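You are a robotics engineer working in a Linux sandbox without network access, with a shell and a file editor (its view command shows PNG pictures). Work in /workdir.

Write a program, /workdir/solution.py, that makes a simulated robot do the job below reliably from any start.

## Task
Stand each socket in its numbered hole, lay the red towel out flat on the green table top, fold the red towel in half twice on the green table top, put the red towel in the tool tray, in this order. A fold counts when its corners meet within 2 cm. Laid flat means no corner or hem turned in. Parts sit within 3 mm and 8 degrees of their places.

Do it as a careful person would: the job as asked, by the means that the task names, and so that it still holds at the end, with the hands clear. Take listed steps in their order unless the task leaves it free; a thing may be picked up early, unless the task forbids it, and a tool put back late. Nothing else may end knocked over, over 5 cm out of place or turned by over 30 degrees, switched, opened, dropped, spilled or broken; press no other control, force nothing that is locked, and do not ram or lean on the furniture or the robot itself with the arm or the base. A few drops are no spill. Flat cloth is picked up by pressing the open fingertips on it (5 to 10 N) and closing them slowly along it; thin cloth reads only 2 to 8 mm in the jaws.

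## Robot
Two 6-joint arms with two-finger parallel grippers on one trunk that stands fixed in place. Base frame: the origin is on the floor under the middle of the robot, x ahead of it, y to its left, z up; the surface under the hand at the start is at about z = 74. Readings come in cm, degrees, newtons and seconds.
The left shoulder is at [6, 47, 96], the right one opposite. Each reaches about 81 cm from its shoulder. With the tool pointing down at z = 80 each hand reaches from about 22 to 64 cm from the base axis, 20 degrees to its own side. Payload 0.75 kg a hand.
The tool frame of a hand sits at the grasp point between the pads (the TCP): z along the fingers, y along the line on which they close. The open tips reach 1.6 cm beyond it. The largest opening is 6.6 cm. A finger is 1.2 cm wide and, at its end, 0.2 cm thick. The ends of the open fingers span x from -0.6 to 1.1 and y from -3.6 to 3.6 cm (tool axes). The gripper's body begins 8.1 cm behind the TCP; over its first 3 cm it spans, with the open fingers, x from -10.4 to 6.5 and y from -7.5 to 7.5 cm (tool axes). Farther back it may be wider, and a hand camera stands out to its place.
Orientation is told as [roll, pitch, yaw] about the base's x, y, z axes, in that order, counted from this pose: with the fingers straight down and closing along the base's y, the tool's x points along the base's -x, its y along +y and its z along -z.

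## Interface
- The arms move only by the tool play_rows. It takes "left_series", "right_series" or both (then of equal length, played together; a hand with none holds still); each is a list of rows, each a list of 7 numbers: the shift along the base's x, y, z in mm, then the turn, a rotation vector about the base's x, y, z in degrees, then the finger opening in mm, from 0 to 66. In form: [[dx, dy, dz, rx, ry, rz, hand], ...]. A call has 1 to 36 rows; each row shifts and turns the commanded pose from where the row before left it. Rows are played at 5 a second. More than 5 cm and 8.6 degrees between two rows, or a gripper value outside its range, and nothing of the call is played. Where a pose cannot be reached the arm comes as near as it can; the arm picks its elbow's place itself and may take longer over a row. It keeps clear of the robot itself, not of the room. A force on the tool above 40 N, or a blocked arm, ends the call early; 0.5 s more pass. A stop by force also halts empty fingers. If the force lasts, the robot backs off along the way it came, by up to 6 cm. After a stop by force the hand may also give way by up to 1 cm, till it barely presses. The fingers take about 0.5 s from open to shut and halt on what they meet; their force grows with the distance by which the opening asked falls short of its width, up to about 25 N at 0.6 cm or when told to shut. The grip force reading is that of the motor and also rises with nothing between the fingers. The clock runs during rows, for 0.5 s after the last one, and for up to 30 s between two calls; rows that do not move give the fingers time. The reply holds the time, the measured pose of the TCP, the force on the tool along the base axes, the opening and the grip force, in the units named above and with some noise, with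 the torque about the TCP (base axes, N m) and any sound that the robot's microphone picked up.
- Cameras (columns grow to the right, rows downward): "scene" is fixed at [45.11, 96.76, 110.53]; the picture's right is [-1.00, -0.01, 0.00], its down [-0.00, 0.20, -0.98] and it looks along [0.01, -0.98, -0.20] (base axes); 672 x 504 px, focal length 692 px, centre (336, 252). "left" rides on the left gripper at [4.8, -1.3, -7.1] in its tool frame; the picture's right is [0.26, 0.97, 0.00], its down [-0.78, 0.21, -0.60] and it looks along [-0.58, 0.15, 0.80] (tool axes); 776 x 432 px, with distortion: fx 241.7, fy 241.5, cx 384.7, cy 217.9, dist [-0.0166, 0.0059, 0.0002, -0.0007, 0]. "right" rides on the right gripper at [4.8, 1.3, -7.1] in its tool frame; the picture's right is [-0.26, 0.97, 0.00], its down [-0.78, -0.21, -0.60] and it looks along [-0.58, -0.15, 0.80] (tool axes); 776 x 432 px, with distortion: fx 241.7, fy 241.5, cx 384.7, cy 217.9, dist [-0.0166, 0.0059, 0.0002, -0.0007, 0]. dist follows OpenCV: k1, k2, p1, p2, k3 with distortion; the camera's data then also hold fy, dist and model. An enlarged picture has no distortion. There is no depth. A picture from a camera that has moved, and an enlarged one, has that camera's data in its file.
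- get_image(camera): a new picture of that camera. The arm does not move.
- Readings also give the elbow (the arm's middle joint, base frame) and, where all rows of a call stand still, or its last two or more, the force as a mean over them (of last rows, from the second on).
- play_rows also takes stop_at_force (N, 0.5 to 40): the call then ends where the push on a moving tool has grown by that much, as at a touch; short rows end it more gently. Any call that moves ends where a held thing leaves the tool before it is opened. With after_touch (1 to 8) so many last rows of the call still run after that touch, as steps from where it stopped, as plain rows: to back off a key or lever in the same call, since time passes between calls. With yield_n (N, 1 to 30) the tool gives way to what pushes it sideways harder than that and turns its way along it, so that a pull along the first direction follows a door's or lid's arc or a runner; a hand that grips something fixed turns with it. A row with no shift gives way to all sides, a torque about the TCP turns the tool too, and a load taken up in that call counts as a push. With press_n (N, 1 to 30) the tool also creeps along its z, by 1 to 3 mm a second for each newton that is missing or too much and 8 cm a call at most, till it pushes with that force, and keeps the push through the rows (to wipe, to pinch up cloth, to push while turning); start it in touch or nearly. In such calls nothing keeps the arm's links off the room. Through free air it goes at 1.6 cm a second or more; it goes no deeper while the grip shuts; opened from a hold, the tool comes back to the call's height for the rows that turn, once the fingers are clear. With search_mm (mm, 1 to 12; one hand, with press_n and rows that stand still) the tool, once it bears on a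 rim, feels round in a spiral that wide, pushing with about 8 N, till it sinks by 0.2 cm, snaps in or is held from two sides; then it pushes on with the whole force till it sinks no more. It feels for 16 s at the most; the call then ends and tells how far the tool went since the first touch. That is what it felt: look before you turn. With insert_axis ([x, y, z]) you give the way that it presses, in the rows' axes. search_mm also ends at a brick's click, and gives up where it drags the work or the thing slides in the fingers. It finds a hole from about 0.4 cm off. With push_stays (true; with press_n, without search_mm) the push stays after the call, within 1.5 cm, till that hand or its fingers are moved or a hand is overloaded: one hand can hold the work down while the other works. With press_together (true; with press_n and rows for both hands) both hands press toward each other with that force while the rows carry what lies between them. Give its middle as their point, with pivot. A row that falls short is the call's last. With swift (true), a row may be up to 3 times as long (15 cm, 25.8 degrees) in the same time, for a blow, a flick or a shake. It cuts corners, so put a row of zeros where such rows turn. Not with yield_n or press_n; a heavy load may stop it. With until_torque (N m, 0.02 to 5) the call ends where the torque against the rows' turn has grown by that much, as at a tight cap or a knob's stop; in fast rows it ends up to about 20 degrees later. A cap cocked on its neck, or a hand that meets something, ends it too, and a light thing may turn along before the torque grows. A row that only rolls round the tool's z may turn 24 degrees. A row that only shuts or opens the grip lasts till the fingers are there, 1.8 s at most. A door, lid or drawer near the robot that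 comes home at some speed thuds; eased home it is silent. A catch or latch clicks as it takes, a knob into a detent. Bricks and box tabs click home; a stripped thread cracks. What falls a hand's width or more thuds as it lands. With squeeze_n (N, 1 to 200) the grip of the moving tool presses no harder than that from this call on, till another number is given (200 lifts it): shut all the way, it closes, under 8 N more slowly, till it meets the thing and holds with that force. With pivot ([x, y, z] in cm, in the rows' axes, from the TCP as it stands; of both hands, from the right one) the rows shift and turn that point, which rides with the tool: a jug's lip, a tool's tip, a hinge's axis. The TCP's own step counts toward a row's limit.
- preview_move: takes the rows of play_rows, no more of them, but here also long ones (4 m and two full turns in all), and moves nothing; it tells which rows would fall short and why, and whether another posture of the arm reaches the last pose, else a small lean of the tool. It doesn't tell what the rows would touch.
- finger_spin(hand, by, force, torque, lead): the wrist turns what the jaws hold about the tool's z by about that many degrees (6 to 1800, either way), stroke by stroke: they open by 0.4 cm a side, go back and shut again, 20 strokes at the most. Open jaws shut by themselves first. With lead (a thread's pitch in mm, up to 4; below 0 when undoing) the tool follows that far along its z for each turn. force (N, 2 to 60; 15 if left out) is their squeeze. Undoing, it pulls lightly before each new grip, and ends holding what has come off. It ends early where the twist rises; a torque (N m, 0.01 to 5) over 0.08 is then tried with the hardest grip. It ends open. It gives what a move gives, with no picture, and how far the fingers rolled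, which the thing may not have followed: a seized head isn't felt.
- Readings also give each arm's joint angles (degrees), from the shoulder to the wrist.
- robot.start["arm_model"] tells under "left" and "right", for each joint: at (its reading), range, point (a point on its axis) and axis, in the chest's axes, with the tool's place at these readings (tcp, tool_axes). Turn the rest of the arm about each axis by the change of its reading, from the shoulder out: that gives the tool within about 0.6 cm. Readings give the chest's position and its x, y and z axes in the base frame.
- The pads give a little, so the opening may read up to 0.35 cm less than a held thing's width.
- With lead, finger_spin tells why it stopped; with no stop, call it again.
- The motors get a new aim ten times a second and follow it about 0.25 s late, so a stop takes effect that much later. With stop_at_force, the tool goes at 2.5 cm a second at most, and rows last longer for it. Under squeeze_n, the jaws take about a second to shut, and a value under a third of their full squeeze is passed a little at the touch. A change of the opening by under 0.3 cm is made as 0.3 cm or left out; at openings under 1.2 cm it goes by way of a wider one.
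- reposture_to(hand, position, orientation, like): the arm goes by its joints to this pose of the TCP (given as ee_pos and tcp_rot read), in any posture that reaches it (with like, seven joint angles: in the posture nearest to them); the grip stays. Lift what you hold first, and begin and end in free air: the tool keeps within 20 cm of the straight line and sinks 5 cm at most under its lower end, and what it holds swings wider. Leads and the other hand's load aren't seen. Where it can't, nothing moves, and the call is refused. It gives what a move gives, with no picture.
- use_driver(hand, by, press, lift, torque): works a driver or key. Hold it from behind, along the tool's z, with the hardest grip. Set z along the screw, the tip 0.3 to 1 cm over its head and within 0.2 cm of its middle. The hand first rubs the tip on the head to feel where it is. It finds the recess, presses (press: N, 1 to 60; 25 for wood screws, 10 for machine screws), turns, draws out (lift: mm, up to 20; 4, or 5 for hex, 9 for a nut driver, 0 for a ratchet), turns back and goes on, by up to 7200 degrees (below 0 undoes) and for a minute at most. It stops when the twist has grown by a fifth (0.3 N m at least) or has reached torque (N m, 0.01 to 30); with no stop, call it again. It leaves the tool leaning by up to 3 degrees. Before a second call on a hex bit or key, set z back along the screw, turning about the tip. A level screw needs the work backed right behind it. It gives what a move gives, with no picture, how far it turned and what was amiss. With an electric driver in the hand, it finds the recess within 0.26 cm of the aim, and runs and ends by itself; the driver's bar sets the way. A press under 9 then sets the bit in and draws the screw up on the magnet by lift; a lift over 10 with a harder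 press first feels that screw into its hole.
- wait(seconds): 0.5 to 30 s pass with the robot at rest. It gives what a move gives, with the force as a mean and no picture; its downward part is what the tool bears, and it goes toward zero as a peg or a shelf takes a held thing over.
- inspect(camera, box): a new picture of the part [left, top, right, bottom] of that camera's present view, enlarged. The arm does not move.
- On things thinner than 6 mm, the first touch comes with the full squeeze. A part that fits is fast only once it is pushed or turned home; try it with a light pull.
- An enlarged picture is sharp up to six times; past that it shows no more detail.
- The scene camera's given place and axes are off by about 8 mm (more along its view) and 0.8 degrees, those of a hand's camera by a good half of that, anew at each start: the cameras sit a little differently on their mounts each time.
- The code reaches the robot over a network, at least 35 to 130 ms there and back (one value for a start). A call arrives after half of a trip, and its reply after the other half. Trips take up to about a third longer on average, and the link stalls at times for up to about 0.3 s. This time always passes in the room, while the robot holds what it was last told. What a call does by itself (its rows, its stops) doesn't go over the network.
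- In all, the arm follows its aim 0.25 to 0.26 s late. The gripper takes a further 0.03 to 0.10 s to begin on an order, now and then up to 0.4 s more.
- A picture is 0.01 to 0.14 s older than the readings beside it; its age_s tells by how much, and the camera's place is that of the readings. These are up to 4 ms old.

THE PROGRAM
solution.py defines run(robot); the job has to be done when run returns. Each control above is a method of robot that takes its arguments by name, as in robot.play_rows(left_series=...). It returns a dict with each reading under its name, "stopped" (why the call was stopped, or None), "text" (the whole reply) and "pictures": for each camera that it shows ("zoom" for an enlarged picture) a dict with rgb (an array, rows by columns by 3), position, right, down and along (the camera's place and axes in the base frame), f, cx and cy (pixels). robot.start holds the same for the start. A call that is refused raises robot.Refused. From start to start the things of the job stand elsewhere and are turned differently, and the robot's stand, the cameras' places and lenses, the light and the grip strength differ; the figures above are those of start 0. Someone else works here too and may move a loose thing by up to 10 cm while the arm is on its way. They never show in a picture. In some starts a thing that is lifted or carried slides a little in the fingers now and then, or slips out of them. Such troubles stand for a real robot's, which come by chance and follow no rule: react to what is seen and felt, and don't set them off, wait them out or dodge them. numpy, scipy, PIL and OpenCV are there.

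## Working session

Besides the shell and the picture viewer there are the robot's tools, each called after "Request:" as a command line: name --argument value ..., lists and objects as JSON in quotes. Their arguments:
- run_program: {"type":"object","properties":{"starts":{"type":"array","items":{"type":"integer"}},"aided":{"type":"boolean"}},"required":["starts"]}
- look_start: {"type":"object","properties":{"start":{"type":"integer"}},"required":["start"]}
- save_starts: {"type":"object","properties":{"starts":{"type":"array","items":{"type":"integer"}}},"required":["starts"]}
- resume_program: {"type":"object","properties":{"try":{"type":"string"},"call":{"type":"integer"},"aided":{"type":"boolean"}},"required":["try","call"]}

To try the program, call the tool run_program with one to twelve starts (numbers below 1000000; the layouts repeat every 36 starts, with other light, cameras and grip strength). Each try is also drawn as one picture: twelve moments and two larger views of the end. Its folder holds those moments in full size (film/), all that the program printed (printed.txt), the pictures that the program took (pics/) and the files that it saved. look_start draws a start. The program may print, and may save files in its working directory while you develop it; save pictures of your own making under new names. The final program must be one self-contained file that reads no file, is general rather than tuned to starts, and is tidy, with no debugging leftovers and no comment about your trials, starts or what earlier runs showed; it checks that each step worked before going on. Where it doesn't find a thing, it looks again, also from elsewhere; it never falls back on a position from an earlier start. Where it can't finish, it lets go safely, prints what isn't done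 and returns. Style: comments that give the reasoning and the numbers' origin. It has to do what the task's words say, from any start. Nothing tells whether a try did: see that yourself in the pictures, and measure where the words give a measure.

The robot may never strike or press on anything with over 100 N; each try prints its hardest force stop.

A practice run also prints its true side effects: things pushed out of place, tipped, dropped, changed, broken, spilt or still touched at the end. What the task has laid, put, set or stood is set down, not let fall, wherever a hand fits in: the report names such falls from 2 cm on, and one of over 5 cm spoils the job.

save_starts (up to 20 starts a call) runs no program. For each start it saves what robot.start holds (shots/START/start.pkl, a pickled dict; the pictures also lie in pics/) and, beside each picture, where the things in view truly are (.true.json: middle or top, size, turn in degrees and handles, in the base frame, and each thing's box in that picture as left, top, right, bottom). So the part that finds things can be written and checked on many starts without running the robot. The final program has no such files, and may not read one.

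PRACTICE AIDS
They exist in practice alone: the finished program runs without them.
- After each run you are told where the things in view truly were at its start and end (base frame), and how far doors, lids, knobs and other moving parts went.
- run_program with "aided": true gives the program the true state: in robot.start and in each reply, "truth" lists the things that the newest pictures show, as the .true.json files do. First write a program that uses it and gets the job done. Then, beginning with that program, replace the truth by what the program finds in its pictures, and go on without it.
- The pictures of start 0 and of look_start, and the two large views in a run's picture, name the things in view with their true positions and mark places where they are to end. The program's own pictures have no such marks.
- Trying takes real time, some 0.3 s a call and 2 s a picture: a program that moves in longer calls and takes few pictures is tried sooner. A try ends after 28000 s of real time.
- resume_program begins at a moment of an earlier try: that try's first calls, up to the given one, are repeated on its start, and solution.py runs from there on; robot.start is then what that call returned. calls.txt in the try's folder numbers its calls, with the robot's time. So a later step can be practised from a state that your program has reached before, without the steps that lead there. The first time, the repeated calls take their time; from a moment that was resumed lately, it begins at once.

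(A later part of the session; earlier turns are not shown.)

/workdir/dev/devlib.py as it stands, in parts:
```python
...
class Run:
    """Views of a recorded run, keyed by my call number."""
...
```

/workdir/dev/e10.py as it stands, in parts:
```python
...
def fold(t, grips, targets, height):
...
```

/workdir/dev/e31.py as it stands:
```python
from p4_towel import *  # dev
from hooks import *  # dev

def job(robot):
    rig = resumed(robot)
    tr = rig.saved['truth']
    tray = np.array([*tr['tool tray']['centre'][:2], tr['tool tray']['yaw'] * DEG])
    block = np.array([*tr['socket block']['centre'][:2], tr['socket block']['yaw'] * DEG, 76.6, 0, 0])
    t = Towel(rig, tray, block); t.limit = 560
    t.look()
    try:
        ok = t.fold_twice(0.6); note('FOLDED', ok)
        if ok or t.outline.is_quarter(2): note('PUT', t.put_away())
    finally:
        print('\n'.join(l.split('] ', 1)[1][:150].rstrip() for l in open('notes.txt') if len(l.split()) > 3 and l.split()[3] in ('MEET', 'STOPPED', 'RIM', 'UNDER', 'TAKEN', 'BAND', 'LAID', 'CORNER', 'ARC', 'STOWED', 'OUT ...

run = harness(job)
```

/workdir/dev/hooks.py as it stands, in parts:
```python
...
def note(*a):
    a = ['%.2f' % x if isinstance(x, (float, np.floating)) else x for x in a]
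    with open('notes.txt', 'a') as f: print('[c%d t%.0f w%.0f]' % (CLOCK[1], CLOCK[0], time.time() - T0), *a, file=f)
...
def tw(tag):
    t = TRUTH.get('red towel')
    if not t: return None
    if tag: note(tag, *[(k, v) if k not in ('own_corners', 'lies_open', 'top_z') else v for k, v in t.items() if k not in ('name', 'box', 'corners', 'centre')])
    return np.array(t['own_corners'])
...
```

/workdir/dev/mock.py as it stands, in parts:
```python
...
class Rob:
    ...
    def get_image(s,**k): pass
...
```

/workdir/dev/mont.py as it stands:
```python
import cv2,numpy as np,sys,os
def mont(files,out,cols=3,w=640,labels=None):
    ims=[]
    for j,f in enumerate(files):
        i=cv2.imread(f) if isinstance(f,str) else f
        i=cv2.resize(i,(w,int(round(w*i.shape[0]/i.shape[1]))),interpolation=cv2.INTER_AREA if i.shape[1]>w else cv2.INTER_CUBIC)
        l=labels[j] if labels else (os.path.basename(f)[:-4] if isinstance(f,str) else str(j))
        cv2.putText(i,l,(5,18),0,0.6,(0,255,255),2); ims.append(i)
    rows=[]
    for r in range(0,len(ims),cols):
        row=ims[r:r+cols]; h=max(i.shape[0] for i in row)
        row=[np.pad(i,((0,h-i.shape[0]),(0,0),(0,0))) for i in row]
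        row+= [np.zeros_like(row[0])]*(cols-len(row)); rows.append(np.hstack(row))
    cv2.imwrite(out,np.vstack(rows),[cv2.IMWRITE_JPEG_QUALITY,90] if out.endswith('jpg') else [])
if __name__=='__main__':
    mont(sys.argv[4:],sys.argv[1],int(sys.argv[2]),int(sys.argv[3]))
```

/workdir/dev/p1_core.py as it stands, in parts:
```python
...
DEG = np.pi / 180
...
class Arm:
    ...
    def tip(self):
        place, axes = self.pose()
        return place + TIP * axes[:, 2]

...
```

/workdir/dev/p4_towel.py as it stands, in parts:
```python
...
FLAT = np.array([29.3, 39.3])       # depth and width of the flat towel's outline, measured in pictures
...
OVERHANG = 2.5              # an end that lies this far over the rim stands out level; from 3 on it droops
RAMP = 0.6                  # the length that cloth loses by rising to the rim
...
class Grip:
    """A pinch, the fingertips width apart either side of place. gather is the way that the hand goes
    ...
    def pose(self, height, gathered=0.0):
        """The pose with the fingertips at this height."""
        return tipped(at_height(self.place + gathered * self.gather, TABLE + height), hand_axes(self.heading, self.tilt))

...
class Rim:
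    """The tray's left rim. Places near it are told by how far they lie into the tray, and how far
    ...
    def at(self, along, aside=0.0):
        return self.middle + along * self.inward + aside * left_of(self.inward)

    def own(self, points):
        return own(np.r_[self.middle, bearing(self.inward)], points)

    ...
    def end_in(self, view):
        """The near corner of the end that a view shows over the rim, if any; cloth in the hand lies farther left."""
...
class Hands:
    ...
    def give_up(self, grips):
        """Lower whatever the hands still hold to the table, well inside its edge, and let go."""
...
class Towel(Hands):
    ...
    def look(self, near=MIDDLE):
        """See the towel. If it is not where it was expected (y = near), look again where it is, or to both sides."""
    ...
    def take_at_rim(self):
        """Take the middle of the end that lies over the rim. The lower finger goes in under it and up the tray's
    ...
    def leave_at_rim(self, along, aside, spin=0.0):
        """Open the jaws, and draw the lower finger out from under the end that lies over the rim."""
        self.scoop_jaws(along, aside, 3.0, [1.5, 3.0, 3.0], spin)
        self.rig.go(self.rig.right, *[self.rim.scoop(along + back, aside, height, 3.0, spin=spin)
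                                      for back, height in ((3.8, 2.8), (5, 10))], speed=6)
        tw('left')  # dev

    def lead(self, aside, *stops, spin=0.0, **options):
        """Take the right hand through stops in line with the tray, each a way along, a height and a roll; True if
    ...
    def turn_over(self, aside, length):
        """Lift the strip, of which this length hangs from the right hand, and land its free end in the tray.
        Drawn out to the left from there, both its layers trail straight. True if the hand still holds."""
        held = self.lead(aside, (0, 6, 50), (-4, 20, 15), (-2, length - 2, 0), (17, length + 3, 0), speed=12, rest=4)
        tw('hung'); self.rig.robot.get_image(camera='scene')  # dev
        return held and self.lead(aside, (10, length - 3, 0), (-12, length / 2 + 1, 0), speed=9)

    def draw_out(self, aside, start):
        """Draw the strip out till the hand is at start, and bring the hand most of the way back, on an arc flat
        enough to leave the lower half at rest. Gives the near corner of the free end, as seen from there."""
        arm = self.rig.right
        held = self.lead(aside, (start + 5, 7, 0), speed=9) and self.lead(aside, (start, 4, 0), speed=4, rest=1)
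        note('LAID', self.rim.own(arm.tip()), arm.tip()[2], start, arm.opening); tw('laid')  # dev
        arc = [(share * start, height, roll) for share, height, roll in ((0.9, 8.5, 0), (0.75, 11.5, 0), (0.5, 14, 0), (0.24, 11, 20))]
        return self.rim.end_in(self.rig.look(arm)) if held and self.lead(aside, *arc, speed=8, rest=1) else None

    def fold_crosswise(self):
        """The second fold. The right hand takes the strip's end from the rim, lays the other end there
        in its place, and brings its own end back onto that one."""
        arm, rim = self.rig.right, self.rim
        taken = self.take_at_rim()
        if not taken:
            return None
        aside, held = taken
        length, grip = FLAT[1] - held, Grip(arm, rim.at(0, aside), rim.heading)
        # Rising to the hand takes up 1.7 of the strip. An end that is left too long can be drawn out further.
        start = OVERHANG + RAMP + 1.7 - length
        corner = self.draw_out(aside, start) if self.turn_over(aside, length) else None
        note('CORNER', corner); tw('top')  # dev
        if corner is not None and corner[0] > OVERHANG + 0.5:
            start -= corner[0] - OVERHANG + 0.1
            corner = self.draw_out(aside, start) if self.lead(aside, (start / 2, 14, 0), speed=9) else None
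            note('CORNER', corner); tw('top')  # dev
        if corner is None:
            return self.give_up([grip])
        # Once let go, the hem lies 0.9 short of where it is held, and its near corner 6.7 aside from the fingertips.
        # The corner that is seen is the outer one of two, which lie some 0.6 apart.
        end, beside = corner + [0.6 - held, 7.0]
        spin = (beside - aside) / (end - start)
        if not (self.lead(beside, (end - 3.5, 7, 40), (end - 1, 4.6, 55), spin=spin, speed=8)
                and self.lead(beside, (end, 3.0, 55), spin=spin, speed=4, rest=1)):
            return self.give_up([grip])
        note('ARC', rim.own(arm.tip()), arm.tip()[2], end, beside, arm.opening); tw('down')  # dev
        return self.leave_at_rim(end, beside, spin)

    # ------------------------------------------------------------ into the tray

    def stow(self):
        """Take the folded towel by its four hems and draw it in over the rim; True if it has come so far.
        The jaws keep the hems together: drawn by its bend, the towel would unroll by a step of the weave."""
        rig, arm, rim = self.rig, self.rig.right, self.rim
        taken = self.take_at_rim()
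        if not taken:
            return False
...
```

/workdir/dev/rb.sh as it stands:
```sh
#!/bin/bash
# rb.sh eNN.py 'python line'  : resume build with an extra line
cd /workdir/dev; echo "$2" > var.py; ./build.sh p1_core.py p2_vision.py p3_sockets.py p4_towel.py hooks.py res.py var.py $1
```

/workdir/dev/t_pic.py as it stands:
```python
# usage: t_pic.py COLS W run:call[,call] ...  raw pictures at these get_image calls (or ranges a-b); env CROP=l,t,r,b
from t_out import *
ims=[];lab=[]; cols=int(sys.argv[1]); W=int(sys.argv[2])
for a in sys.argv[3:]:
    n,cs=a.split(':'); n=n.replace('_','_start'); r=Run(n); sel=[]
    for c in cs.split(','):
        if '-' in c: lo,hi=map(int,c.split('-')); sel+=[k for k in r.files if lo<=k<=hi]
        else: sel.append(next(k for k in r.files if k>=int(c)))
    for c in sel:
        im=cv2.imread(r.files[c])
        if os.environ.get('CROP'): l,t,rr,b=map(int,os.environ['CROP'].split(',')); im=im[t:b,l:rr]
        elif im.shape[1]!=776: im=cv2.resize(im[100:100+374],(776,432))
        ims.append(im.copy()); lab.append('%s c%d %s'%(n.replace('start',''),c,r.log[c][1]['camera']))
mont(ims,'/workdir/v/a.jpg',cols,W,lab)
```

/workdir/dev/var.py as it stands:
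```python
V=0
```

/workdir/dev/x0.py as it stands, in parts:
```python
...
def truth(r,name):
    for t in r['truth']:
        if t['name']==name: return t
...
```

```bash
cd /workdir/dev && sed -n 268,480p p4_towel.py
```

```text
        if len(along) * CLOTH_PLAN.cell ** 2 < 6:
            return None
        near = np.percentile(aside, 1)
        return np.array([np.percentile(along[np.abs(aside - near - 3) < 2], 98), near])


class Hands:
    """Pinching, carrying and laying cloth, with one hand or both."""

    def __init__(self, rig, tray, block):
        self.rig, self.tray, self.block = rig, tray, block

    # ------------------------------------------------------------ choosing grips

    def unobstructed(self, grip):
        """Whether a grip keeps off the table's edge, the robot's body, the wall, the tray's rim and the block."""
        points = hand_points(grip.pose(0), grip.width)
        near = ((np.abs(beyond(self.tray, TRAY_SIZE, points)) < 1.5) & (points[:, 2] < TRAY_RIM + 1)
                | (beyond(self.block, BLOCK_SIZE, points) < 1.5) & (points[:, 2] < BLOCK_TOP + SOCKET_HEIGHT))
        return (points[:2, 0].min() > self.rig.front + 0.5 and points[:, 0].min() > BODY
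                and self.rig.wall_gap(grip.pose(0)) > 1 and not near.any())

    def grips_at(self, arm, place, across, width, gather=0.0, cost=0.0, least_tilt=0.0):
        """The grips that an arm can take at a place, closing along the angle across; the best come first."""
        found = []
        for side in (-1, 1):
            swing = wrap(across + side * np.pi / 2 - arm.radial(place))
            for tilt in np.arange(least_tilt, 36 * DEG, 5 * DEG) if abs(swing) < 120 * DEG else ():
                grip = Grip(arm, place, arm.radial(place) + swing, tilt, width, gather * direction(across),
                            cost + 0.5 * tilt + 0.2 * abs(swing))
                if grip.margin() > 0 and self.unobstructed(grip):
                    found.append(grip)
                    break
        return sorted(found, key=lambda grip: grip.cost)

    def corner_grips(self, arm, tip, least_tilt=0.0):
        """Grips with the outer finger just inside a corner, best closing along its diagonal: a ridge
        along a hem would tuck the whole hem in."""
        found = []
        for off in np.arange(-45, 46, 15) * DEG:
            across = bearing(tip.inward) + off
            place = tip.place + 1.7 * tip.inward + CORNER_PINCH / 2 * direction(across)
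            found += self.grips_at(arm, place, across, CORNER_PINCH, CORNER_PINCH / 2, cost=2 * abs(off), least_tilt=least_tilt)
        return sorted(found, key=lambda grip: grip.cost)

    def edge_grips(self, arm, edge, normal):
        """The best grip, if any, whose outer finger starts on the table 0.7 off an edge and goes in by 4.7.
        It rides over the lower layers' edges and catches the upper one."""
        return self.grips_at(arm, edge - 1.7 * normal, bearing(-normal), 4.8, 2.3)[:1]

    def pair(self, choices, end):
        """The best two grips that the hands can take together, carry side by side and undo at x = end,
        keeping apart. choices(arm, least_tilt) gives a hand's grips; tilting parts the hands' backs."""
        rig = self.rig
        pairs = [two for tilt in (0, 20 * DEG, 30 * DEG) for two in itertools.product(*[choices(arm, tilt) for arm in rig.arms])]
        for a, b in sorted(pairs, key=lambda two: two[0].cost + two[1].cost):
            line = a.place + a.gather - b.place - b.gather
            spin, half = wrap(np.pi / 2 - bearing(line)), max(norm(line) - 1, 16) / 2
            side_by_side = [(grip.turned(spin), MIDDLE + grip.arm.side * half) for grip in (a, b)]

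            def key_poses():
                yield [grip.pose(0, 1) for grip in (a, b)]
                yield from zip(*[grip.arm.by_joints(grip.pose(6)) for grip in (a, b)])
                for x, height in ((rig.front - 3, 20), (45, 20), (65, 25), (end, 3)):
                    yield [grip.holding_at((x, y), height) for grip, y in side_by_side]
                yield [grip.undoing(np.array([end, y])).pose(0) for grip, y in side_by_side]

            if (all(-150 * DEG < grip.arm.side * grip.heading < 70 * DEG for grip, _ in side_by_side)
                    and all(rig.hand_gap(*two) > HAND_GAP for two in key_poses())):
                return [a, b]
        return None

    # ------------------------------------------------------------ taking hold and letting go

    def holding(self, grips):
        return all(grip.arm.opening > HOLDS for grip in grips)

    def hover(self, grips, outline):
        """Bring the open hands over their grips; True if the towel still lies as it did."""
        rig, arms = self.rig, [grip.arm for grip in grips]
        ways = {arm: arm.by_joints(looking(arm, (36, 32 * arm.side, 100))) for arm in rig.arms}
        ways.update({grip.arm: grip.arm.by_joints(grip.holding_at(grip.place, 9)) for grip in grips})
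        rig.move(ways, speed=20, openings={grip.arm: grip.width for grip in grips}, rest=1)
        there = all(norm(grip.arm.tip()[:2] - grip.place) < 2.5 for grip in grips)
        moved = any(outline.has_moved(rig.look(arm)) for arm in arms)
        if moved or not there: note('HOVER', there, moved)  # dev
        return there and not moved

    def press_down(self, grips, force):
        """Press the fingertips on the table; gives how far each hand is held back. The shoulder is a
        spring, of 19000 / reach^2 N for each cm. It alone is aimed lower, so the jaws stay level."""
        depths = {grip.arm: force * norm(grip.place - grip.arm.shoulder[:2]) ** 2 / 19000 for grip in grips}
        self.rig.move({grip.arm: [grip.arm.dipped(grip.pose(0.2 + 0.8 * np.sin(grip.tilt)), depths[grip.arm])] for grip in grips},
                      speed=3, rest=1)
        return depths

    def ease_off(self, depths, height):
        """Take the pressure off, and rise by height."""
        self.rig.move({arm: [shifted(arm.dipped(arm.pose(), -depth), height * UP)] for arm, depth in depths.items()}, speed=5)

    def slide_jaws(self, grips, openings):
        """Take the jaws through openings, while the hands go their gathering way in step with them."""
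        shares = np.abs(np.subtract(openings, grips[0].arm.asked)) / grips[0].width
        self.rig.play({grip.arm: grip.arm.rows([shifted(grip.arm.pose(), at_height(share * grip.gather, 0)) for share in shares])
                       for grip in grips}, {grip.arm: openings for grip in grips})

    def tighten(self, arms):
        """Jaws that friction has halted keep a weak squeeze until they are told to shut anew."""
        for slack in (0.1, 0.4, 0.4):
            weak = [arm for arm in arms if arm.squeeze < FIRM and arm.opening > HOLDS]
            if weak:
                self.rig.jaws({arm: [max(arm.opening + slack, 0.35), 0.0, 0.0] for arm in weak})

    def pinch(self, grips, force):
        """Press the open fingertips on the cloth and close them along it; True if all hold."""
        rig = self.rig
        rig.move({grip.arm: [grip.pose(3)] for grip in grips}, speed=8)
        rig.move({grip.arm: [grip.pose(1.2)] for grip in grips}, speed=5)
        depths = self.press_down(grips, force)
        for grip in grips:  # dev
            grip.log = dict(arm=grip.arm.name, call=CLOCK[1], tilt=round(grip.tilt / DEG), short=depths[grip.arm], off=grip.arm.tip() - at_height(grip.place, TABLE), heading=grip.heading, place=grip.place, before=tw(None), press=force, gather=grip.gather)  # dev
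        self.slide_jaws(grips, [*np.linspace(grips[0].width, 1.4, 7)[1:], 0.0, 0.0])
        for grip in grips: grip.log.update(shut=grip.arm.opening, shuttip=grip.arm.tip(), shutc=tw(None))  # dev
        self.ease_off(depths, 0.3)
        for grip in grips: grip.log.update(tries=[(grip.arm.opening, grip.arm.squeeze)], eased=grip.arm.tip())  # dev
        self.tighten([grip.arm for grip in grips])
        for grip in grips: grip.log.update(lifted=grip.arm.opening, corners=tw(None))  # dev
        note('pinch', *[(g.log['arm'], int(g.heading / DEG), g.log['tilt'], g.log['shut'], g.log['lifted'], g.arm.squeeze) for g in grips], force, *[g.log['tries'] for g in grips]); tw('pinched')  # dev
        for grip in grips: keep('grip' + grip.arm.name, grip.log)  # dev
        return self.holding(grips)

    def unpinch(self, grips):
        """Undo the pinches: press on the table and open the jaws along it, which draws each ridge flat."""
        grips = [grip.undoing(grip.arm.tip()[:2]) for grip in grips]
        self.rig.move({grip.arm: [grip.pose(0.8)] for grip in grips}, speed=5)
        depths = self.press_down(grips, 4.0)
        tw('pressed')  # dev
        self.slide_jaws(grips, [*np.linspace(1.0, grips[0].width, 6), grips[0].width])
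        tw('opened')  # dev
        self.ease_off(depths, 4)
        self.lift_off(grips)

    def let_go(self, grips):
        """Open the jaws where they are: a fold's ridge is to stay."""
        self.rig.jaws({grip.arm: [2.0, 4.0] for grip in grips})
        self.rig.move({grip.arm: [shifted(grip.arm.pose(), 4 * UP)] for grip in grips}, speed=5)
        self.lift_off(grips)

    def lift_off(self, grips):
        tw('left')  # dev
        self.rig.move({grip.arm: [grip.holding_at(grip.arm.tip(), 12)] for grip in grips}, speed=15)

    def give_up(self, grips):
        """Lower whatever the hands still hold to the table, well inside its edge, and let go."""
        rig, held = self.rig, [grip for grip in grips if self.holding([grip])]
        low = max(grip.arm.tip()[2] for grip in grips) < TABLE + 8
        if len(held) == 1 and not low:
            return self.trail(held[0])
        if held and not low:
            self.carry(held, [[grip.holding_at((np.clip(grip.arm.tip()[0], rig.front + 14, 54), grip.arm.tip()[1]), height)
                               for height in (8, 2.5)] for grip in held], speed=10)
        if held:
            self.unpinch(held)
        self.lift_off(grips)

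    # ------------------------------------------------------------ carrying and laying

    def carry(self, grips, ways, **options):
        """Take the grips along their ways ([pose, ...] for each); True if the towel came along."""
        return self.rig.move({grip.arm: way for grip, way in zip(grips, ways)}, **options) and self.holding(grips)

    def lay(self, grips, ends, toward, stops):
        """Take the grips through stops, each a way short of their ends and a height."""
        def through(stops, **options):
            return self.carry(grips, [[grip.holding_at(end - short * toward, height) for short, height in stops]
                                      for grip, end in zip(grips, ends)], **options)

        # The hands' lean changes along the way, so it is worked out anew for every 5 cm.
        way = np.concatenate([np.linspace(a, b, 2 + int(norm(np.subtract(b, a)) / 5))[1:] for a, b in zip(stops, stops[1:-1])])
        held = through(stops[:1], speed=12, rest=3)
        tw('hanging')  # dev
        held = held and through(way, speed=9) and through(stops[-1:], speed=4)
        tw('down')  # dev
        return held

    def drag_over_edge(self, grips, ends, hanging, height):
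        """Let the cloth hang down past the table's near edge and drag it up over that edge: its hem
        never has to land on end, and what still hangs keeps the rest taut."""
        run = np.mean(ends, 0)[0] - self.rig.front + 3.5
        return self.lay(grips, ends, np.array([1, 0]),
                        [(run, hanging + 2.5), (run, hanging - 5), (run - 5, hanging - 6), (2, height + 1.2), (0, height)])

    def touch_down(self, grips, ends, toward, hanging, run, height):
        """Land the hem at a flat angle, so that it trails, and lay the rest behind the hands. Where the
        run is shorter than the cloth, a step back half way takes up the rest in a soft pleat."""
        pleat = max(hanging + 4 - run, 0) / 2
        half = (run - 7 - pleat) / 2
        return self.lay(grips, ends, toward,
                        [(run, hanging + 2), (run - 7, hanging - 2.5), (half, (hanging + pleat) / 2),
                         (half + pleat, (hanging - pleat) / 2), (2, height + 1.2), (0, height)])

    def trail(self, grip):
        """Let the towel hang from one hand and draw it out across the table, so that its corners part."""
        arm, other = grip.arm, next(arm for arm in self.rig.arms if arm is not grip.arm)
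        note('TRAIL', arm.name)  # dev
        self.rig.go(other, *other.by_joints(looking(other, (36, 38 * other.side, 104))), speed=20, opening=FULL_OPEN)
        grip = grip.turned(wrap(-0.25 * np.pi * arm.side - grip.heading))
        self.carry([grip], [[grip.holding_at(arm.tip(), 30)]], speed=14)
        if self.lay([grip], [np.array([43, MIDDLE + 22 * arm.side])], np.array([0, arm.side]), [(30, 32), (2, 4), (0, 2.5)]):
            self.unpinch([grip])
        else:
            self.let_go([grip])
```

```bash
cd /workdir/dev && sed -n 480,665p p4_towel.py; cat ../runs/058_start138/notes.txt | cut -c1-260
```

```text
    def stretch(self, grips):
        """Part the hands until the cloth between them holds them back, then slacken it; gives their distance.
        Free arms keep step within 0.2; a lag of 0.8 is about 3 N."""
        rig, lag, width = self.rig, 0, 0

        def part(by):
            before = norm(rig.left.tip() - rig.right.tip())
            rig.move({arm: [shifted(arm.pose(), [0, arm.side * by / 2, 0])] for arm in rig.arms}, speed=4, rest=1)
            return before, norm(rig.left.tip() - rig.right.tip())

        while lag < 0.8 and width < 46 and self.holding(grips):
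            before, width = part(2.0)
            lag = max(lag + 1.9 - (width - before), 0)
        return part(-lag - 1.0)[1]


# ---------------------------------------------------------------------------- the towel

class Towel(Hands):
    """Lays the towel flat, folds it twice and puts it in the tray."""

    def __init__(self, rig, tray, block):
        super().__init__(rig, tray, block)
        self.outline = None
        self.missed = np.zeros((0, 2))      # tips at which a pinch has failed since the towel last moved
        self.drags = 0                      # one-handed drags in a row
        self.turned = 0.0                   # by how much the spreadings have turned the towel
        self.uses = np.zeros(4)             # how much each hem has been held of late
        self.peels = 0                      # tries at opening a folded towel
        self.rounds = 0                     # moves of the towel in all

    @property
    def rim(self):
        return Rim(self.tray, self.rig.wall)

    def views(self, near, apart):
        """Views from four places either side of y = near, which between them leave nothing hidden by the fingers."""
        rig, views = self.rig, []
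        for x, y, roll in ((43, apart, 30), (38, apart - 1, -30)):
            poses = {arm: reaching_look(arm, (x, near + arm.side * y, 105), arm.side * roll) for arm in rig.arms}
            for arm in rig.arms:
                rig.unwind(arm, poses[arm])
            rig.move({arm: arm.by_joints(poses[arm]) for arm in rig.arms}, speed=20, rest=2,
                     openings=dict.fromkeys(rig.arms, FULL_OPEN))
            views += [rig.look(arm) for arm in rig.arms]
        return views

    def look(self, near=MIDDLE):
        """See the towel. If it is not where it was expected (y = near), look again where it is, or to both sides."""
        sides = [-22, 20, MIDDLE]
        for _ in range(5):
            try:
                self.outline = Outline(self.views(near, 16))
            except Trouble:
                if not sides:
                    raise
                near = sides.pop(0)
                continue
            o = self.outline; keep('outline', (o.line, 4)); note('OUTLINE area', int(o.area), 'middle', o.middle, o.depths, o.widths, o.dent, 0 if o.is_flat() else 1 if o.is_strip() else 2 if o.is_quarter() else None); tw('seen')  # dev
            if abs(np.clip(self.outline.middle[1], -22, 20) - near) < 13:
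                return
            near = np.clip(self.outline.middle[1], -22, 20)

    def look_at_rim(self):
        """See the towel where it is folded, between the table's middle and the tray."""
        try:
            self.outline = Outline(self.views(-9, 21), self.rim.draped())
        except Trouble:
            self.look()
        o = self.outline; keep('outline', (o.line, 4)); note('OUTLINE area', int(o.area), 'middle', o.middle, o.depths, o.widths, o.dent, 0 if o.is_flat() else 1 if o.is_strip() else 2 if o.is_quarter() else None, 'over', self.rim.own(o.corners[1]).ravel()); tw('seen')  # dev

    # ------------------------------------------------------------ laying out

    def hem(self, a, b):
        """Which of the towel's four hems two tips would be the ends of, told by the way they face."""
        across = left_of(a.place - b.place)
        return round((bearing(across * np.sign(across @ (a.inward + b.inward))) - self.turned) / (np.pi / 2)) % 4

    def promise(self, a, b):
        """A hem's promise, less for tips that were missed, and for a hem that has been held of late:
        what one way of laying has left turned in, only another way brings out."""
        misses = sum((norm(self.missed - tip.place) < 4).sum() for tip in (a, b))
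        return self.outline.promise(a, b) - 0.8 * misses - 2.5 * self.uses[self.hem(a, b)]

    def far_end(self, hanging):
        """The x at which hands that lay outward end: the hem then lies on the table, if they reach so far."""
        return min(self.rig.front + 3 + hanging, 59)

    def spreading_grips(self, a, b):
        """Grips for two tips, and whether the towel is then laid outward: it keeps the same side up,
        as turning it over would turn the held hem back."""
        for left, right in sorted([(a, b), (b, a)], key=lambda two: two[1].place[1] - two[0].place[1]):
            outward = (left.inward + right.inward) @ left_of(left.place - right.place) > 0
            grips = unit(left.place - right.place)[1] > -0.4 and self.pair(
                lambda arm, tilt: self.corner_grips(arm, left if arm is self.rig.left else right, tilt),
                self.far_end(28) if outward else self.rig.front + 9)
            if grips:
                return grips, outward
        return None

    def spread(self, grips, outward, hem):
        """Lift the towel by two pinches, stretch it between them and lay it down."""
        rig = self.rig
        line, centre = (rig.left.tip() - rig.right.tip())[:2], (rig.left.tip() + rig.right.tip())[:2] / 2
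        spin, width = wrap(np.pi / 2 - bearing(line)), max(norm(line) - 1.0, 16)

        def rising(grip, share):
            half = (norm(line) + share * (width - norm(line))) / 2 * direction(bearing(line) + share * spin)
            place = centre + share * ((42 if outward else 50, MIDDLE) - centre) + grip.arm.side * half
            return grip.holding_at(place, 4 + 22 * np.sqrt(share), share * spin)

        note('spread', outward, int(spin / DEG), *[int((g.heading + spin) / DEG) for g in grips])  # dev
        if not self.carry(grips, [[rising(grip, share) for share in (0, 0.1, 0.4, 0.7, 1)] for grip in grips], speed=12):
            return self.give_up(grips)
        grips = [grip.turned(spin) for grip in grips]
        width = self.stretch(grips)
        inset = 1.2 + 2 * np.mean([np.abs(grip.gather) for grip in grips], axis=0)
        long_hem = width + 2 * inset[1] > FLAT.mean()
        note('eased', width, width + 2 * inset[1], rig.left.opening, rig.right.opening); tw('taut')  # dev
        hanging = FLAT[0 if long_hem else 1] - inset[0]
        end = self.far_end(hanging) if outward else rig.front + 4 + inset[0]
        ends = [np.array([end, MIDDLE + grip.arm.side * width / 2]) for grip in grips]
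        if not self.holding(grips):
            laid = False
        elif outward and long_hem:
            laid = self.drag_over_edge(grips, ends, hanging, 2.5)
        else:
            laid = self.touch_down(grips, ends, np.array([1 if outward else -1, 0]), hanging,
                                   end - rig.front if outward else 70 - 0.4 * max(hanging - 26, 0) - end, 2.5)
        if not laid:
            return self.give_up(grips)
        self.uses = 0.6 * self.uses + np.eye(4)[hem]
        self.turned = np.pi * outward - hem * np.pi / 2
        self.unpinch(grips)

    def drag(self, grip, shift):
        """Drag the towel over the table by one pinch."""
        out = grip.place + shift - grip.arm.shoulder[:2]
        end = grip.arm.shoulder[:2] + unit(out) * min(norm(out), 63)
        end = np.maximum(end, [self.rig.front + 8, -24])
        note('DRAG', grip.arm.name, grip.place, end, label(grip.place - 1.5 * grip.gather))  # dev
        self.carry([grip], [[grip.holding_at(grip.arm.tip(), 4), grip.holding_at(end, 4), grip.holding_at(end, 2.5)]], speed=12)
        self.give_up([grip])

    def take(self, grips, tips):
        """Pinch at these tips; True if all hold. A miss is undone and remembered."""
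        if self.hover(grips, self.outline):
            if self.pinch(grips, 6.0):
                self.missed = np.zeros((0, 2))
                return True
            tips = [tip for tip, grip in zip(tips, grips) if not self.holding([grip])]
            self.unpinch(grips)
        self.missed = np.r_[self.missed, [tip.place for tip in tips]]
        return False

    def open_further(self):
        """One step toward a flat towel. Hung up by the two ends of any hem, it falls open. If the
        best hems are out of reach, they are dragged nearer; with no hem at all, it is trailed."""
        outline, tips = self.outline, self.outline.tips()
        pairs = sorted(((self.promise(a, b), a, b) for a, b in itertools.combinations(tips, 2) if norm(a.place - b.place) > 16),
                       key=lambda pair: -pair[0])
        shift = (45, MIDDLE) - np.mean([outline.middle, *[(a.place + b.place) / 2 for _, a, b in pairs[:1]]], axis=0)
        may_drag = norm(shift) > 5 and self.drags < 2
        for promise, a, b in pairs:
            if may_drag and promise < pairs[0][0] - 1.2:
                break
            chosen = self.spreading_grips(a, b)
            if chosen:
                note('CHOSEN', promise, *[x for t in (a, b) for x in (t.place, t.oddness, label(t.place))], 'best', pairs[0][0], 'hem', self.hem(a, b), self.uses)  # dev
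                self.drags = 0
                if self.take(chosen[0], sorted((a, b), key=lambda tip: norm(tip.place - chosen[0][0].place))):
                    self.spread(*chosen, self.hem(a, b))
                return
        # A drag pulls the foremost tip, as cloth cannot be pushed; a trail takes the likeliest corner.
        lead = unit(shift) / 6 * may_drag
        for tip in sorted(tips, key=lambda tip: tip.oddness - tip.place @ lead + (norm(self.missed - tip.place) < 4).sum()):
            grips = sorted((grip for arm in self.rig.arms for grip in self.corner_grips(arm, tip)),
                           key=lambda grip: grip.cost + max(norm(grip.place + shift - grip.arm.shoulder[:2]) - 63, 0) / 5)[:1]
            if grips:
                self.drags = self.drags + 1 if may_drag else 0
                if self.take(grips, [tip]):
                    self.uses = np.zeros(4)
                    if may_drag:
                        self.drag(grips[0], shift)
                    else:
[c0 t0 w3] RESUMED 042_start138 222
[c0 t0 w3] wall -64.50 24.75
[c6 t308 w17] OUTLINE area 1149 middle [44.23  3.35] [29.35 29.05] [39.3 39.5] 0.65 0
[c6 t308 w17] seen 75.30 [[29.4, -15.5, 74.1], [58.3, -16.0, 74.1], [60.0, 22.8, 75.2], [30.8, 23.4, 74.1]] 0.99
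[c13 t319 w34] find_tray [ 40.1  -48.1    1.57] 1.20
[c13 t319 w34] FOLD1 True
[c21 t340 w98] pinch ('left', -91, 0, 0.38, 0.24, 31.9) ('right', 88, 0, 0.35, 0.24, 32.3) 7.00 [(0.24, 31.9)] [(0.24, 32.3)]
[c21 t340 w98] pinched 76.70 [[31.4, -15.8, 74.1], [56.4, -16.2, 74.1], [57.8, 23.3, 74.1], [32.6, 23.6, 74.1]] 0.89
[c22 t344 w112] up 92.90 [[43.1, -16.1, 77.8], [43.9, -15.7, 77.9], [46.1, 23.4, 78.2], [45.9, 23.0, 78.3]] 0.12
[c23 t348 w134] hanging 90.80 [[20.5, -36.9, 76.3], [21.5, -36.5, 76.4], [22.9, 2.6, 75.5], [22.1, 2.2, 75.6]] 0.11
[c25 t353 w166] down 79.80 [[32.8, -35.3, 77.2], [33.3, -35.5, 76.2], [34.4, 2.9, 74.1], [34.0, 2.6, 74.1]] 0.44
[c28 t358 w195] left 77.10 [[33.0, -35.4, 77.0], [33.4, -35.5, 76.3], [34.4, 2.9, 74.1], [34.0, 2.5, 74.1]] 0.51
[c35 t365 w216] OUTLINE area 579 middle [ 40.42 -16.91] [14.84 15.01] [38.49 39.4 ] 0.71 1 over [ 1.95 -7.63  3.15  7.33]
[c35 t365 w216] seen 77.10 [[33.0, -35.4, 77.0], [33.4, -35.5, 76.3], [34.4, 2.9, 74.1], [34.0, 2.5, 74.1]] 0.51
[c35 t365 w216] MEET fold1 a [-0.4  0.1] [-0.4 -0.4] b [ -1.  -37.9] [ -1.  -38.4] max 38.41 z [77.  76.3 74.1 74.1]
[c35 t365 w216] RIM over 2.55 aside -0.15
[c38 t371 w227] LOW [ 2.89 -0.19] 76.82
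[c38 t371 w227] low 77.10 [[33.0, -35.4, 77.0], [33.4, -35.5, 76.3], [34.4, 2.9, 74.1], [34.0, 2.5, 74.1]] 0.51
[c39 t374 w235] UNDER [-0.92  0.06] 78.41
[c39 t374 w235] under 77.90 [[33.2, -35.0, 77.6], [33.6, -35.4, 76.9], [34.4, 2.9, 74.1], [34.0, 2.5, 74.1]] 0.50
[c40 t375 w246] TAKEN [ 0.2  -0.28] 76.49 0.24 31.80
[c41 t375 w248] BAND 0.00
[c41 t375 w248] taken 77.90 [[33.1, -34.4, 77.8], [33.5, -35.0, 77.0], [34.4, 2.9, 74.1], [34.0, 2.5, 74.1]] 0.49
[c42 t382 w286] hung 115.90 [[34.0, -52.0, 114.6], [34.4, -52.3, 113.9], [35.2, -52.7, 75.5], [37.9, -51.9, 75.6]] 0.06
[c46 t392 w361] LAID [-32.07  -0.04] 77.87 -32.15 0.24
[c46 t392 w361] laid 79.80 [[33.3, -0.8, 78.5], [34.6, -3.6, 76.9], [35.7, -36.7, 74.8], [35.9, -36.8, 74.5]] 0.46
[c48 t397 w398] CORNER [ 2.25 -4.8 ]
[c48 t397 w398] top 87.60 [[34.0, -28.5, 85.4], [34.4, -28.3, 84.6], [35.7, -36.7, 74.8], [35.9, -36.8, 74.5]] 0.28
[c50 t401 w421] ARC [0.41 2.21] 77.11 0.50 2.20 0.21
[c50 t401 w421] down 78.40 [[35.5, -34.8, 78.0], [35.9, -34.6, 77.3], [35.5, -36.6, 74.9], [35.7, -36.6, 74.5]] 0.25
[c52 t405 w436] left 78.00 [[35.6, -34.9, 77.9], [36.0, -34.7, 77.3], [35.5, -36.6, 74.9], [35.8, -36.6, 74.5]] 0.25
[c58 t412 w451] OUTLINE area 273 middle [ 42.11 -27.21] [15.19 14.73] [17.73 18.96] 0.48 2 over [ 2.49 -5.    2.65  9.73]
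[c58 t412 w451] seen 78.00 [[35.6, -34.9, 77.9], [36.0, -34.7, 77.3], [35.5, -36.6, 74.9], [35.8, -36.6, 74.5]] 0.25
[c58 t412 w451] MEET fold2 a [-0.4 -0.2] [0.3 0. ] b [-0.2  1.7] [0.5 1.9] max 1.96 z [77.9 77.3 74.9 74.5]
[c58 t412 w451] FOLDED True
[c58 t412 w451] RIM over 2.57 aside 2.36
[c61 t418 w461] LOW [2.89 2.33] 76.78
[c61 t418 w461] low 78.00 [[35.6, -34.9, 77.9], [36.0, -34.7, 77.3], [35.5, -36.6, 74.9], [35.8, -36.6, 74.5]] 0.25
[c62 t420 w471] UNDER [-0.86  2.53] 78.44
[c62 t420 w471] under 78.50 [[35.6, -33.6, 78.0], [36.2, -34.0, 77.3], [36.1, -36.1, 76.6], [36.6, -36.3, 76.3]] 0.23
[c63 t422 w483] TAKEN [-0.12  2.31] 76.72 0.24 31.80
[c64 t422 w484] BAND 1.00
[c64 t422 w484] taken 78.20 [[35.8, -33.1, 78.1], [36.2, -33.8, 77.2], [35.7, -35.9, 76.3], [35.9, -36.1, 76.0]] 0.24
[c66 t426 w498] left 78.10 [[36.0, -34.8, 78.1], [36.2, -34.9, 77.5], [35.7, -36.3, 74.7], [35.9, -36.4, 74.5]] 0.25
[c72 t433 w510] OUTLINE area 273 middle [ 42.24 -27.03] [15.21 14.79] [17.62 18.96] 0.37 2 over [ 2.22 -4.81  2.47  9.98]
[c72 t433 w510] seen 78.10 [[36.0, -34.8, 78.1], [36.2, -34.9, 77.5], [35.7, -36.3, 74.7], [35.9, -36.4, 74.5]] 0.25
[c72 t433 w510] MEET stow a [-0.2  0.1] [ 0.2 -0.1] b [0.1 1.6] [0.5 1.4] max 1.60 z [78.1 77.5 74.7 74.5]
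[c72 t433 w510] RIM over 2.34 aside 2.58
[c75 t440 w518] LOW [2.76 2.6 ] 76.82
[c75 t440 w518] low 78.10 [[36.0, -34.8, 78.1], [36.2, -34.9, 77.5], [35.7, -36.3, 74.7], [35.9, -36.4, 74.5]] 0.25
[c76 t442 w527] UNDER [-0.92  2.72] 78.51
[c76 t442 w527] under 78.40 [[35.8, -33.1, 77.9], [36.2, -33.7, 77.6], [36.1, -35.6, 77.2], [36.6, -36.0, 77.1]] 0.23
[c77 t444 w535] TAKEN [0.01 2.56] 76.71 0.17 32.00
[c78 t444 w536] BAND 1.00
[c78 t444 w536] taken 78.50 [[36.2, -33.2, 78.4], [36.5, -34.2, 77.8], [36.0, -36.1, 75.9], [36.2, -36.3, 75.7]] 0.25
[c80 t448 w548] left 78.00 [[36.3, -34.8, 78.0], [36.3, -35.2, 77.4], [36.0, -36.3, 74.8], [36.1, -36.4, 74.5]] 0.25
[c86 t455 w559] OUTLINE area 272 middle [ 42.31 -26.95] [15.22 14.69] [17.64 18.87] 0.44 2 over [ 2.25 -4.57  2.25 10.12]
[c86 t455 w559] seen 78.00 [[36.3, -34.8, 78.0], [36.3, -35.2, 77.4], [36.0, -36.3, 74.8], [36.1, -36.4, 74.5]] 0.25
[c86 t455 w559] MEET stow a [0.  0.4] [ 0.1 -0.1] b [0.2 1.6] [0.3 1.1] max 1.61 z [78.  77.4 74.8 74.5]
[c86 t455 w559] RIM over 2.25 aside 2.78
[c89 t462 w567] LOW [2.61 2.78] 76.93
[c89 t462 w567] low 78.00 [[36.3, -34.8, 78.0], [36.3, -35.2, 77.4], [36.0, -36.3, 74.8], [36.1, -36.4, 74.5]] 0.25
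[c90 t464 w575] UNDER [-0.88  2.94] 78.34
[c90 t464 w575] under 78.60 [[36.1, -33.0, 78.4], [36.6, -34.1, 78.0], [36.7, -36.1, 76.8], [37.0, -36.3, 76.7]] 0.23
[c91 t466 w582] TAKEN [-0.1   2.68] 76.68 0.17 32.00
[c92 t466 w583] BAND 0.92
[c92 t466 w583] taken 78.80 [[36.6, -33.3, 78.8], [37.1, -33.9, 77.9], [37.0, -35.7, 78.0], [36.9, -35.7, 77.9]] 0.24
[c94 t470 w593] left 78.30 [[36.6, -33.7, 78.3], [36.9, -34.5, 77.7], [36.8, -36.5, 76.2], [37.0, -36.6, 76.0]] 0.24
[c100 t477 w605] OUTLINE area 274 middle [ 42.41 -26.64] [15.28 14.62] [18.23 18.66] 0.45 2 over [ 2.6  -4.13  1.48 10.45]
[c100 t477 w605] seen 78.30 [[36.6, -33.7, 78.3], [36.9, -34.5, 77.7], [36.8, -36.5, 76.2], [37.0, -36.6, 76.0]] 0.24
[c100 t477 w605] MEET stow a [-0.3  0.8] [ 0.2 -0.1] b [-0.4  2.9] [0.1 2. ] max 2.93 z [78.3 77.7 76.2 76. ]
[c100 t477 w605] PUT False
```

```bash
cd /workdir/dev && sed -n 248,273p p4_towel.py; cat t_out.py | head -60; python3 t_pic.py 2 700 058_138:48,64,41
```

```text
        over, aside = self.overhang(outline)
        return 1.0 < over < 5 and abs(aside) < 4 and outline.side(self.inward)[1] @ self.inward > np.cos(12 * DEG)

    def draped(self):
        """The level of cloth that leans on the rim, for each cell of the plan: it rises over the last 6 cm."""
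        return np.interp(self.own(CLOTH_PLAN.points)[..., :1], [-6, -0.5], [CLOTH + 0.15, TRAY_RIM + 0.4])

    def scoop(self, along, aside, height, opening=0.0, roll=55, spin=0.0):
        """The pose of a hand that leans back over the tray by roll degrees, with its lower fingertip at this place.
        The flatter that finger lies, the farther it gets under cloth; but the wrist, 24 back from the
        fingertips and 4 thick, keeps 1 off the wall."""
        room = self.at(along, aside)[1] - self.wall - 1
        roll = min(roll * DEG, np.arcsin(min(room / 24, 1)) - np.arctan2(4, 24))
        axes = about_z(self.heading + spin) @ turn([roll, 0, 0]) @ hand_axes(0)
        return tipped(at_height(self.at(along, aside), TABLE + height) + opening / 2 * axes[:, 1], axes)

    def end_in(self, view):
        """The near corner of the end that a view shows over the rim, if any; cloth in the hand lies farther left."""
        places = self.own(CLOTH_PLAN.points[view.from_above(CLOTH_PLAN, TRAY_RIM + 0.3, np.float32(view.red())) > 0.5])
        along, aside = places[(np.abs(places[:, 0] - 3.5) < 4) & (np.abs(places[:, 1]) < 13)].T
        if len(along) * CLOTH_PLAN.cell ** 2 < 6:
            return None
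        near = np.percentile(aside, 1)
        return np.array([np.percentile(along[np.abs(aside - near - 3) < 2], 98), near])


from devlib import *
from p4_towel import *
from mont import mont
import sys
def outlines(r):
    cs=sorted(r.V); res=[]
    for (c,tag) in sorted(r.state):
        if tag=='outline':
            k=pickle.loads(r.state[(c,tag)])
            n=k[1] if isinstance(k[1],int) else (3 if not res else 4)
            res.append((c,[r.V[x] for x in cs if x<=c][-n:]))
    return res
def top(views,centre,rad=27,z=74.2,cell=0.1):
    plan=Plan.around(centre,rad,cell); acc=0; W=0
    for v in views:
        cam=v.pose()[0]
        w=v.from_above(plan,z,np.float32(unhidden(v)))*np.exp(-(norm(plan.points-cam[:2])/(cam[2]-z))**2*6)+1e-30
        w=w.astype(np.float64)**4
        acc=acc+v.from_above(plan,z).astype(float)*v.arm.balance*w[...,None]; W=W+w
    im=np.clip(acc/W[...,None],0,255).astype(np.uint8)[::-1,::-1,::-1].copy()
    n=im.shape[0]
    def px(p):
        q=(np.asarray(p)[...,:2]-plan.low)/plan.cell; return (n-1-q[...,::-1]).round().astype(np.int32)
    return im,px
if __name__=='__main__':
    ims=[];lab=[]
    names=sorted(os.path.basename(p) for a in sys.argv[2:] for p in glob.glob('/workdir/runs/'+a))
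    cols=int(sys.argv[1])
    for n in names:
        r=Run(n); row=0
        for c,views in outlines(r)[:cols]:
            o=Outline(views); im,px=top(views,o.middle)
            cv2.polylines(im,[px(o.line)],True,(255,255,255),1)
            t=r.truth[c].get('red towel')
            if t:
                for i,p in enumerate(t['own_corners']): cv2.putText(im,str(i),tuple(int(a) for a in px(p)+[-7,7]),0,0.8,(255,255,0),2)
            ims.append(im); lab.append('%s c%d a%d'%(n.replace('start',''),c,o.area)); row+=1
        while row%cols: ims.append(np.zeros((540,540,3),np.uint8)); lab.append(''); row+=1
    mont(ims,'/workdir/v/a.jpg',cols,min(400,1600//cols),lab)
```

View /workdir/v/a.jpg

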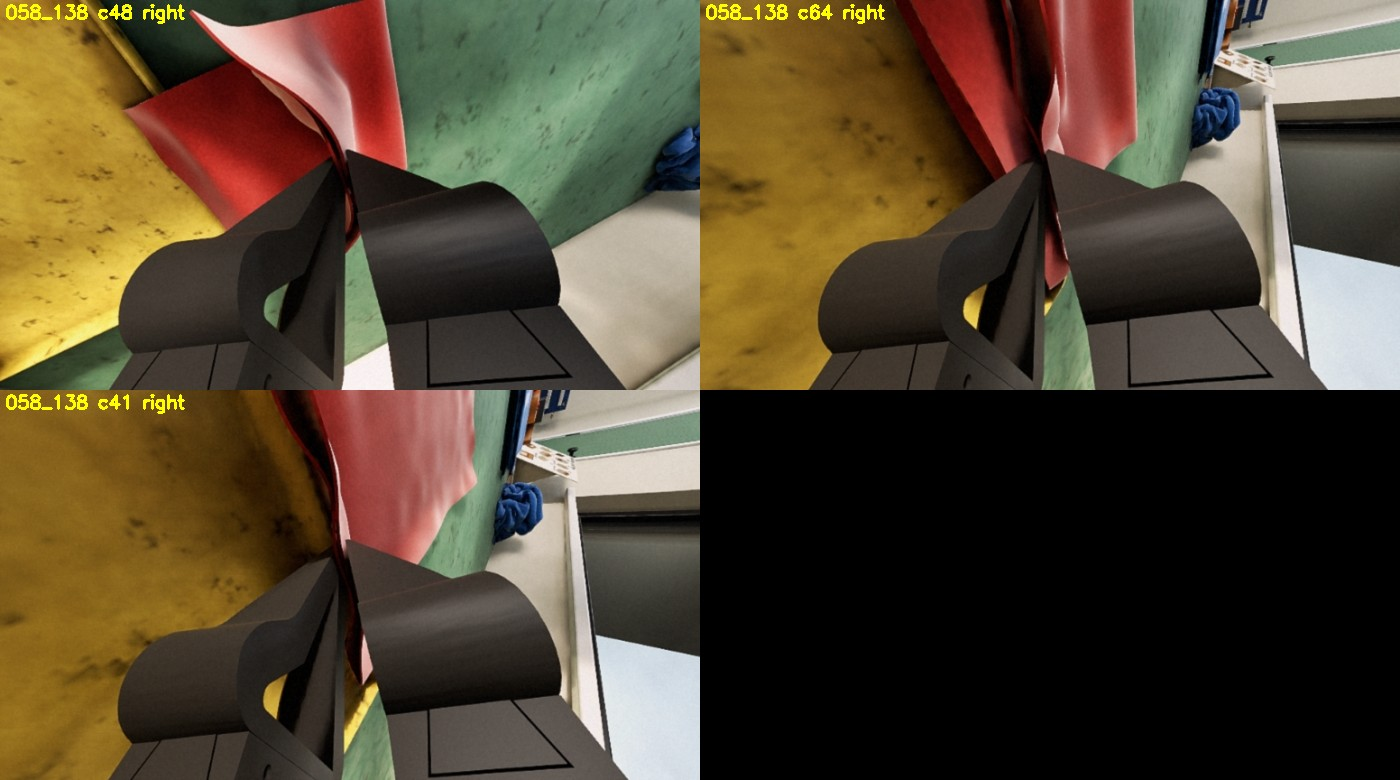

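```bash
cd /workdir/dev && cp p4_towel.py p4_towel_058.py && python3 - <<'P'
s=open('p4_towel.py').read()
a=s.index("    def draw_out(self, aside, start):")
b=s.index("    # ------------------------------------------------------------ into the tray")
new='''    def draw_out(self, aside, start):
        """Draw the strip out till the hand is at start, and bring the hand back over the rim, on an arc flat
        enough to leave the lower half at rest. Gives the free end as seen from there. The camera is then
        beyond that end and 30 degrees off the vertical, so an end that droops reads as long as it is."""
        arm = self.rig.right
        held = self.lead(aside, (start + 5, 7, 0), speed=9) and self.lead(aside, (start, 4, 0), speed=4, rest=1)
        note('LAID', self.rim.own(arm.tip()), arm.tip()[2], start, arm.opening); tw('laid')  # dev
        arc = [(share * start, height, roll) for share, height, roll in
               ((0.9, 8.5, 0), (0.75, 11.5, 0), (0.5, 14, 0), (0.24, 11, 20), (0.1, 8, 40), (0, 6, 55))]
        return self.rim.end_in(self.rig.look(arm)) if held and self.lead(aside, *arc, speed=8, rest=1) else None

    def fold_crosswise(self):
        """The second fold. The right hand takes the strip's end from the rim, lays the other end there
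        in its place, and brings its own end back onto that one."""
        arm, rim = self.rig.right, self.rim
        taken = self.take_at_rim()
        if not taken:
            return None
        aside, held = taken
        length, grip = FLAT[1] - held, Grip(arm, rim.at(0, aside), rim.heading)
        # Rising to the hand takes up as much of the strip as rising to the rim.
        start, miss = OVERHANG + 2 * RAMP - length, -1
        for _ in range(4):
            # An end that lies too far in is drawn out further; one that falls short has to be laid anew.
            ready = self.turn_over(aside, length) if miss < 0 else self.lead(aside, (-8, 11, 20), (start / 2, 14, 0), speed=9)
            seen = self.draw_out(aside, start) if ready else None
            note('CORNER', seen); tw('top')  # dev
            if seen is None:
                return self.give_up([grip])
            miss = seen[0] - OVERHANG
            if -0.7 < miss < 0.3:
                break
            start -= miss + 0.2 * (miss > 0)
        # Once let go, the hem lies 0.9 short of where it is held, and its near corner 6.7 aside from the fingertips.
        # The corner that is seen is the outer one of two, which lie some 0.6 apart.
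        end, beside = seen + [0.6 - held, 7.0]
        spin = (beside - aside) / (end - start)
        if not (self.lead(beside, (end - 5, 9, 35), (end - 1, 4.6, 55), spin=spin, speed=8)
                and self.lead(beside, (end, 3.0, 55), spin=spin, speed=4, rest=1)):
            return self.give_up([grip])
        note('ARC', rim.own(arm.tip()), arm.tip()[2], end, beside, arm.opening); tw('down')  # dev
        return self.leave_at_rim(end, beside, spin)

'''
s=s[:a]+new+s[b:]
s=s.replace('''        """The near corner of the end that a view shows over the rim, if any; cloth in the hand lies farther left."""''','''        """How far over the rim a view shows an end, close to its middle, and how far aside its near corner is."""''')
s=s.replace("np.abs(aside - near - 3) < 2], 98)","np.abs(aside - near - 5.5) < 1.5], 98)")
s=s.replace("tw('hung'); self.rig.robot.get_image(camera='scene')  # dev","tw('hung')  # dev")
open('p4_towel.py','w').write(s)
P
cat > t_cam.py <<'P'
from t_out import *
r=Run('058_start138'); v=r.V[41]; T=r.truth[41]; tr=T['tool tray']; rim=Rim(np.array([*tr['centre'][:2],tr['yaw']*DEG]),-63.6)
print(rim.own(v.pose()[0]), v.pose()[0][2]-74)
v=r.V[48]; print(rim.own(v.pose()[0]), v.pose()[0][2]-74, rim.end_in(v))
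P
python3 t_cam.py; ./rb.sh e31.py 'V=0'; cat x12.py | head -40
```

```text
[ 6.61567573 -5.19060149] 8.584936453844406
[-6.15035014 -4.95040431] 20.392838752703213 [ 2.34299896 -4.96113101]
2499 lines
from mock import *
wire(p4_towel); p4_towel.meet=lambda t:None; p4_towel.TRUTH={}
r=Run('055_start138'); rig=mockrig(r,26)
for a in rig.arms: a.squeeze=25
t=Towel(rig,np.array([40.1,-48.1,1.57]),np.array([70,-45,1.0,76.6])); Outline.has_moved=lambda s,v: False
O=outlines(r); rim=t.rim; t.stretch=lambda g: 35.0
Rim.end_in=lambda s,v: np.array([3.0,-7.0])
Towel.hem_stays=lambda s,a: False
def home(): t.views(1,16)
t.outline=Outline(O[0][1]); print(t.outline.is_flat(0)); home(); print(t.fold_lengthwise()); home(); t.open_further(); home()
t.outline=Outline(O[1][1],rim.draped()); print(t.outline.is_strip(),rim.bears(t.outline)); t.fold_crosswise(); home(); t.peel(); home()
t.outline=Outline(O[2][1],rim.draped()); print(t.outline.is_quarter(),rim.bears(t.outline)); print(t.stow()); home(); t.peel()
```

```bash
cd /workdir/dev && sed -i 's/(0.1, 8, 40), (0, 6, 55))\]/(0.1, 8, 40), (0, 5.5, 55))]/; s/beyond that end and 30 degrees off the vertical/beyond that end and 25 degrees off the vertical/' p4_towel.py && python3 x12.py 2>&1 | tail -8; ./rb.sh e31.py 'V=0'
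```

```text
UNDER [-1.   0.1] 78.35
TAKEN [0.2 0.1] 76.60 0.25 25
TRAY None
STOWED [ 40.1 -52.9  75.9] 0.25 6.28 None
True
PEEL right [-1  0] [ 32.6 -20.4]
pinch ('right', 89, 0, 0.25, 0.25, 25) 4.00 [(0.25, 25)]
TRAIL right
2499 lines
```

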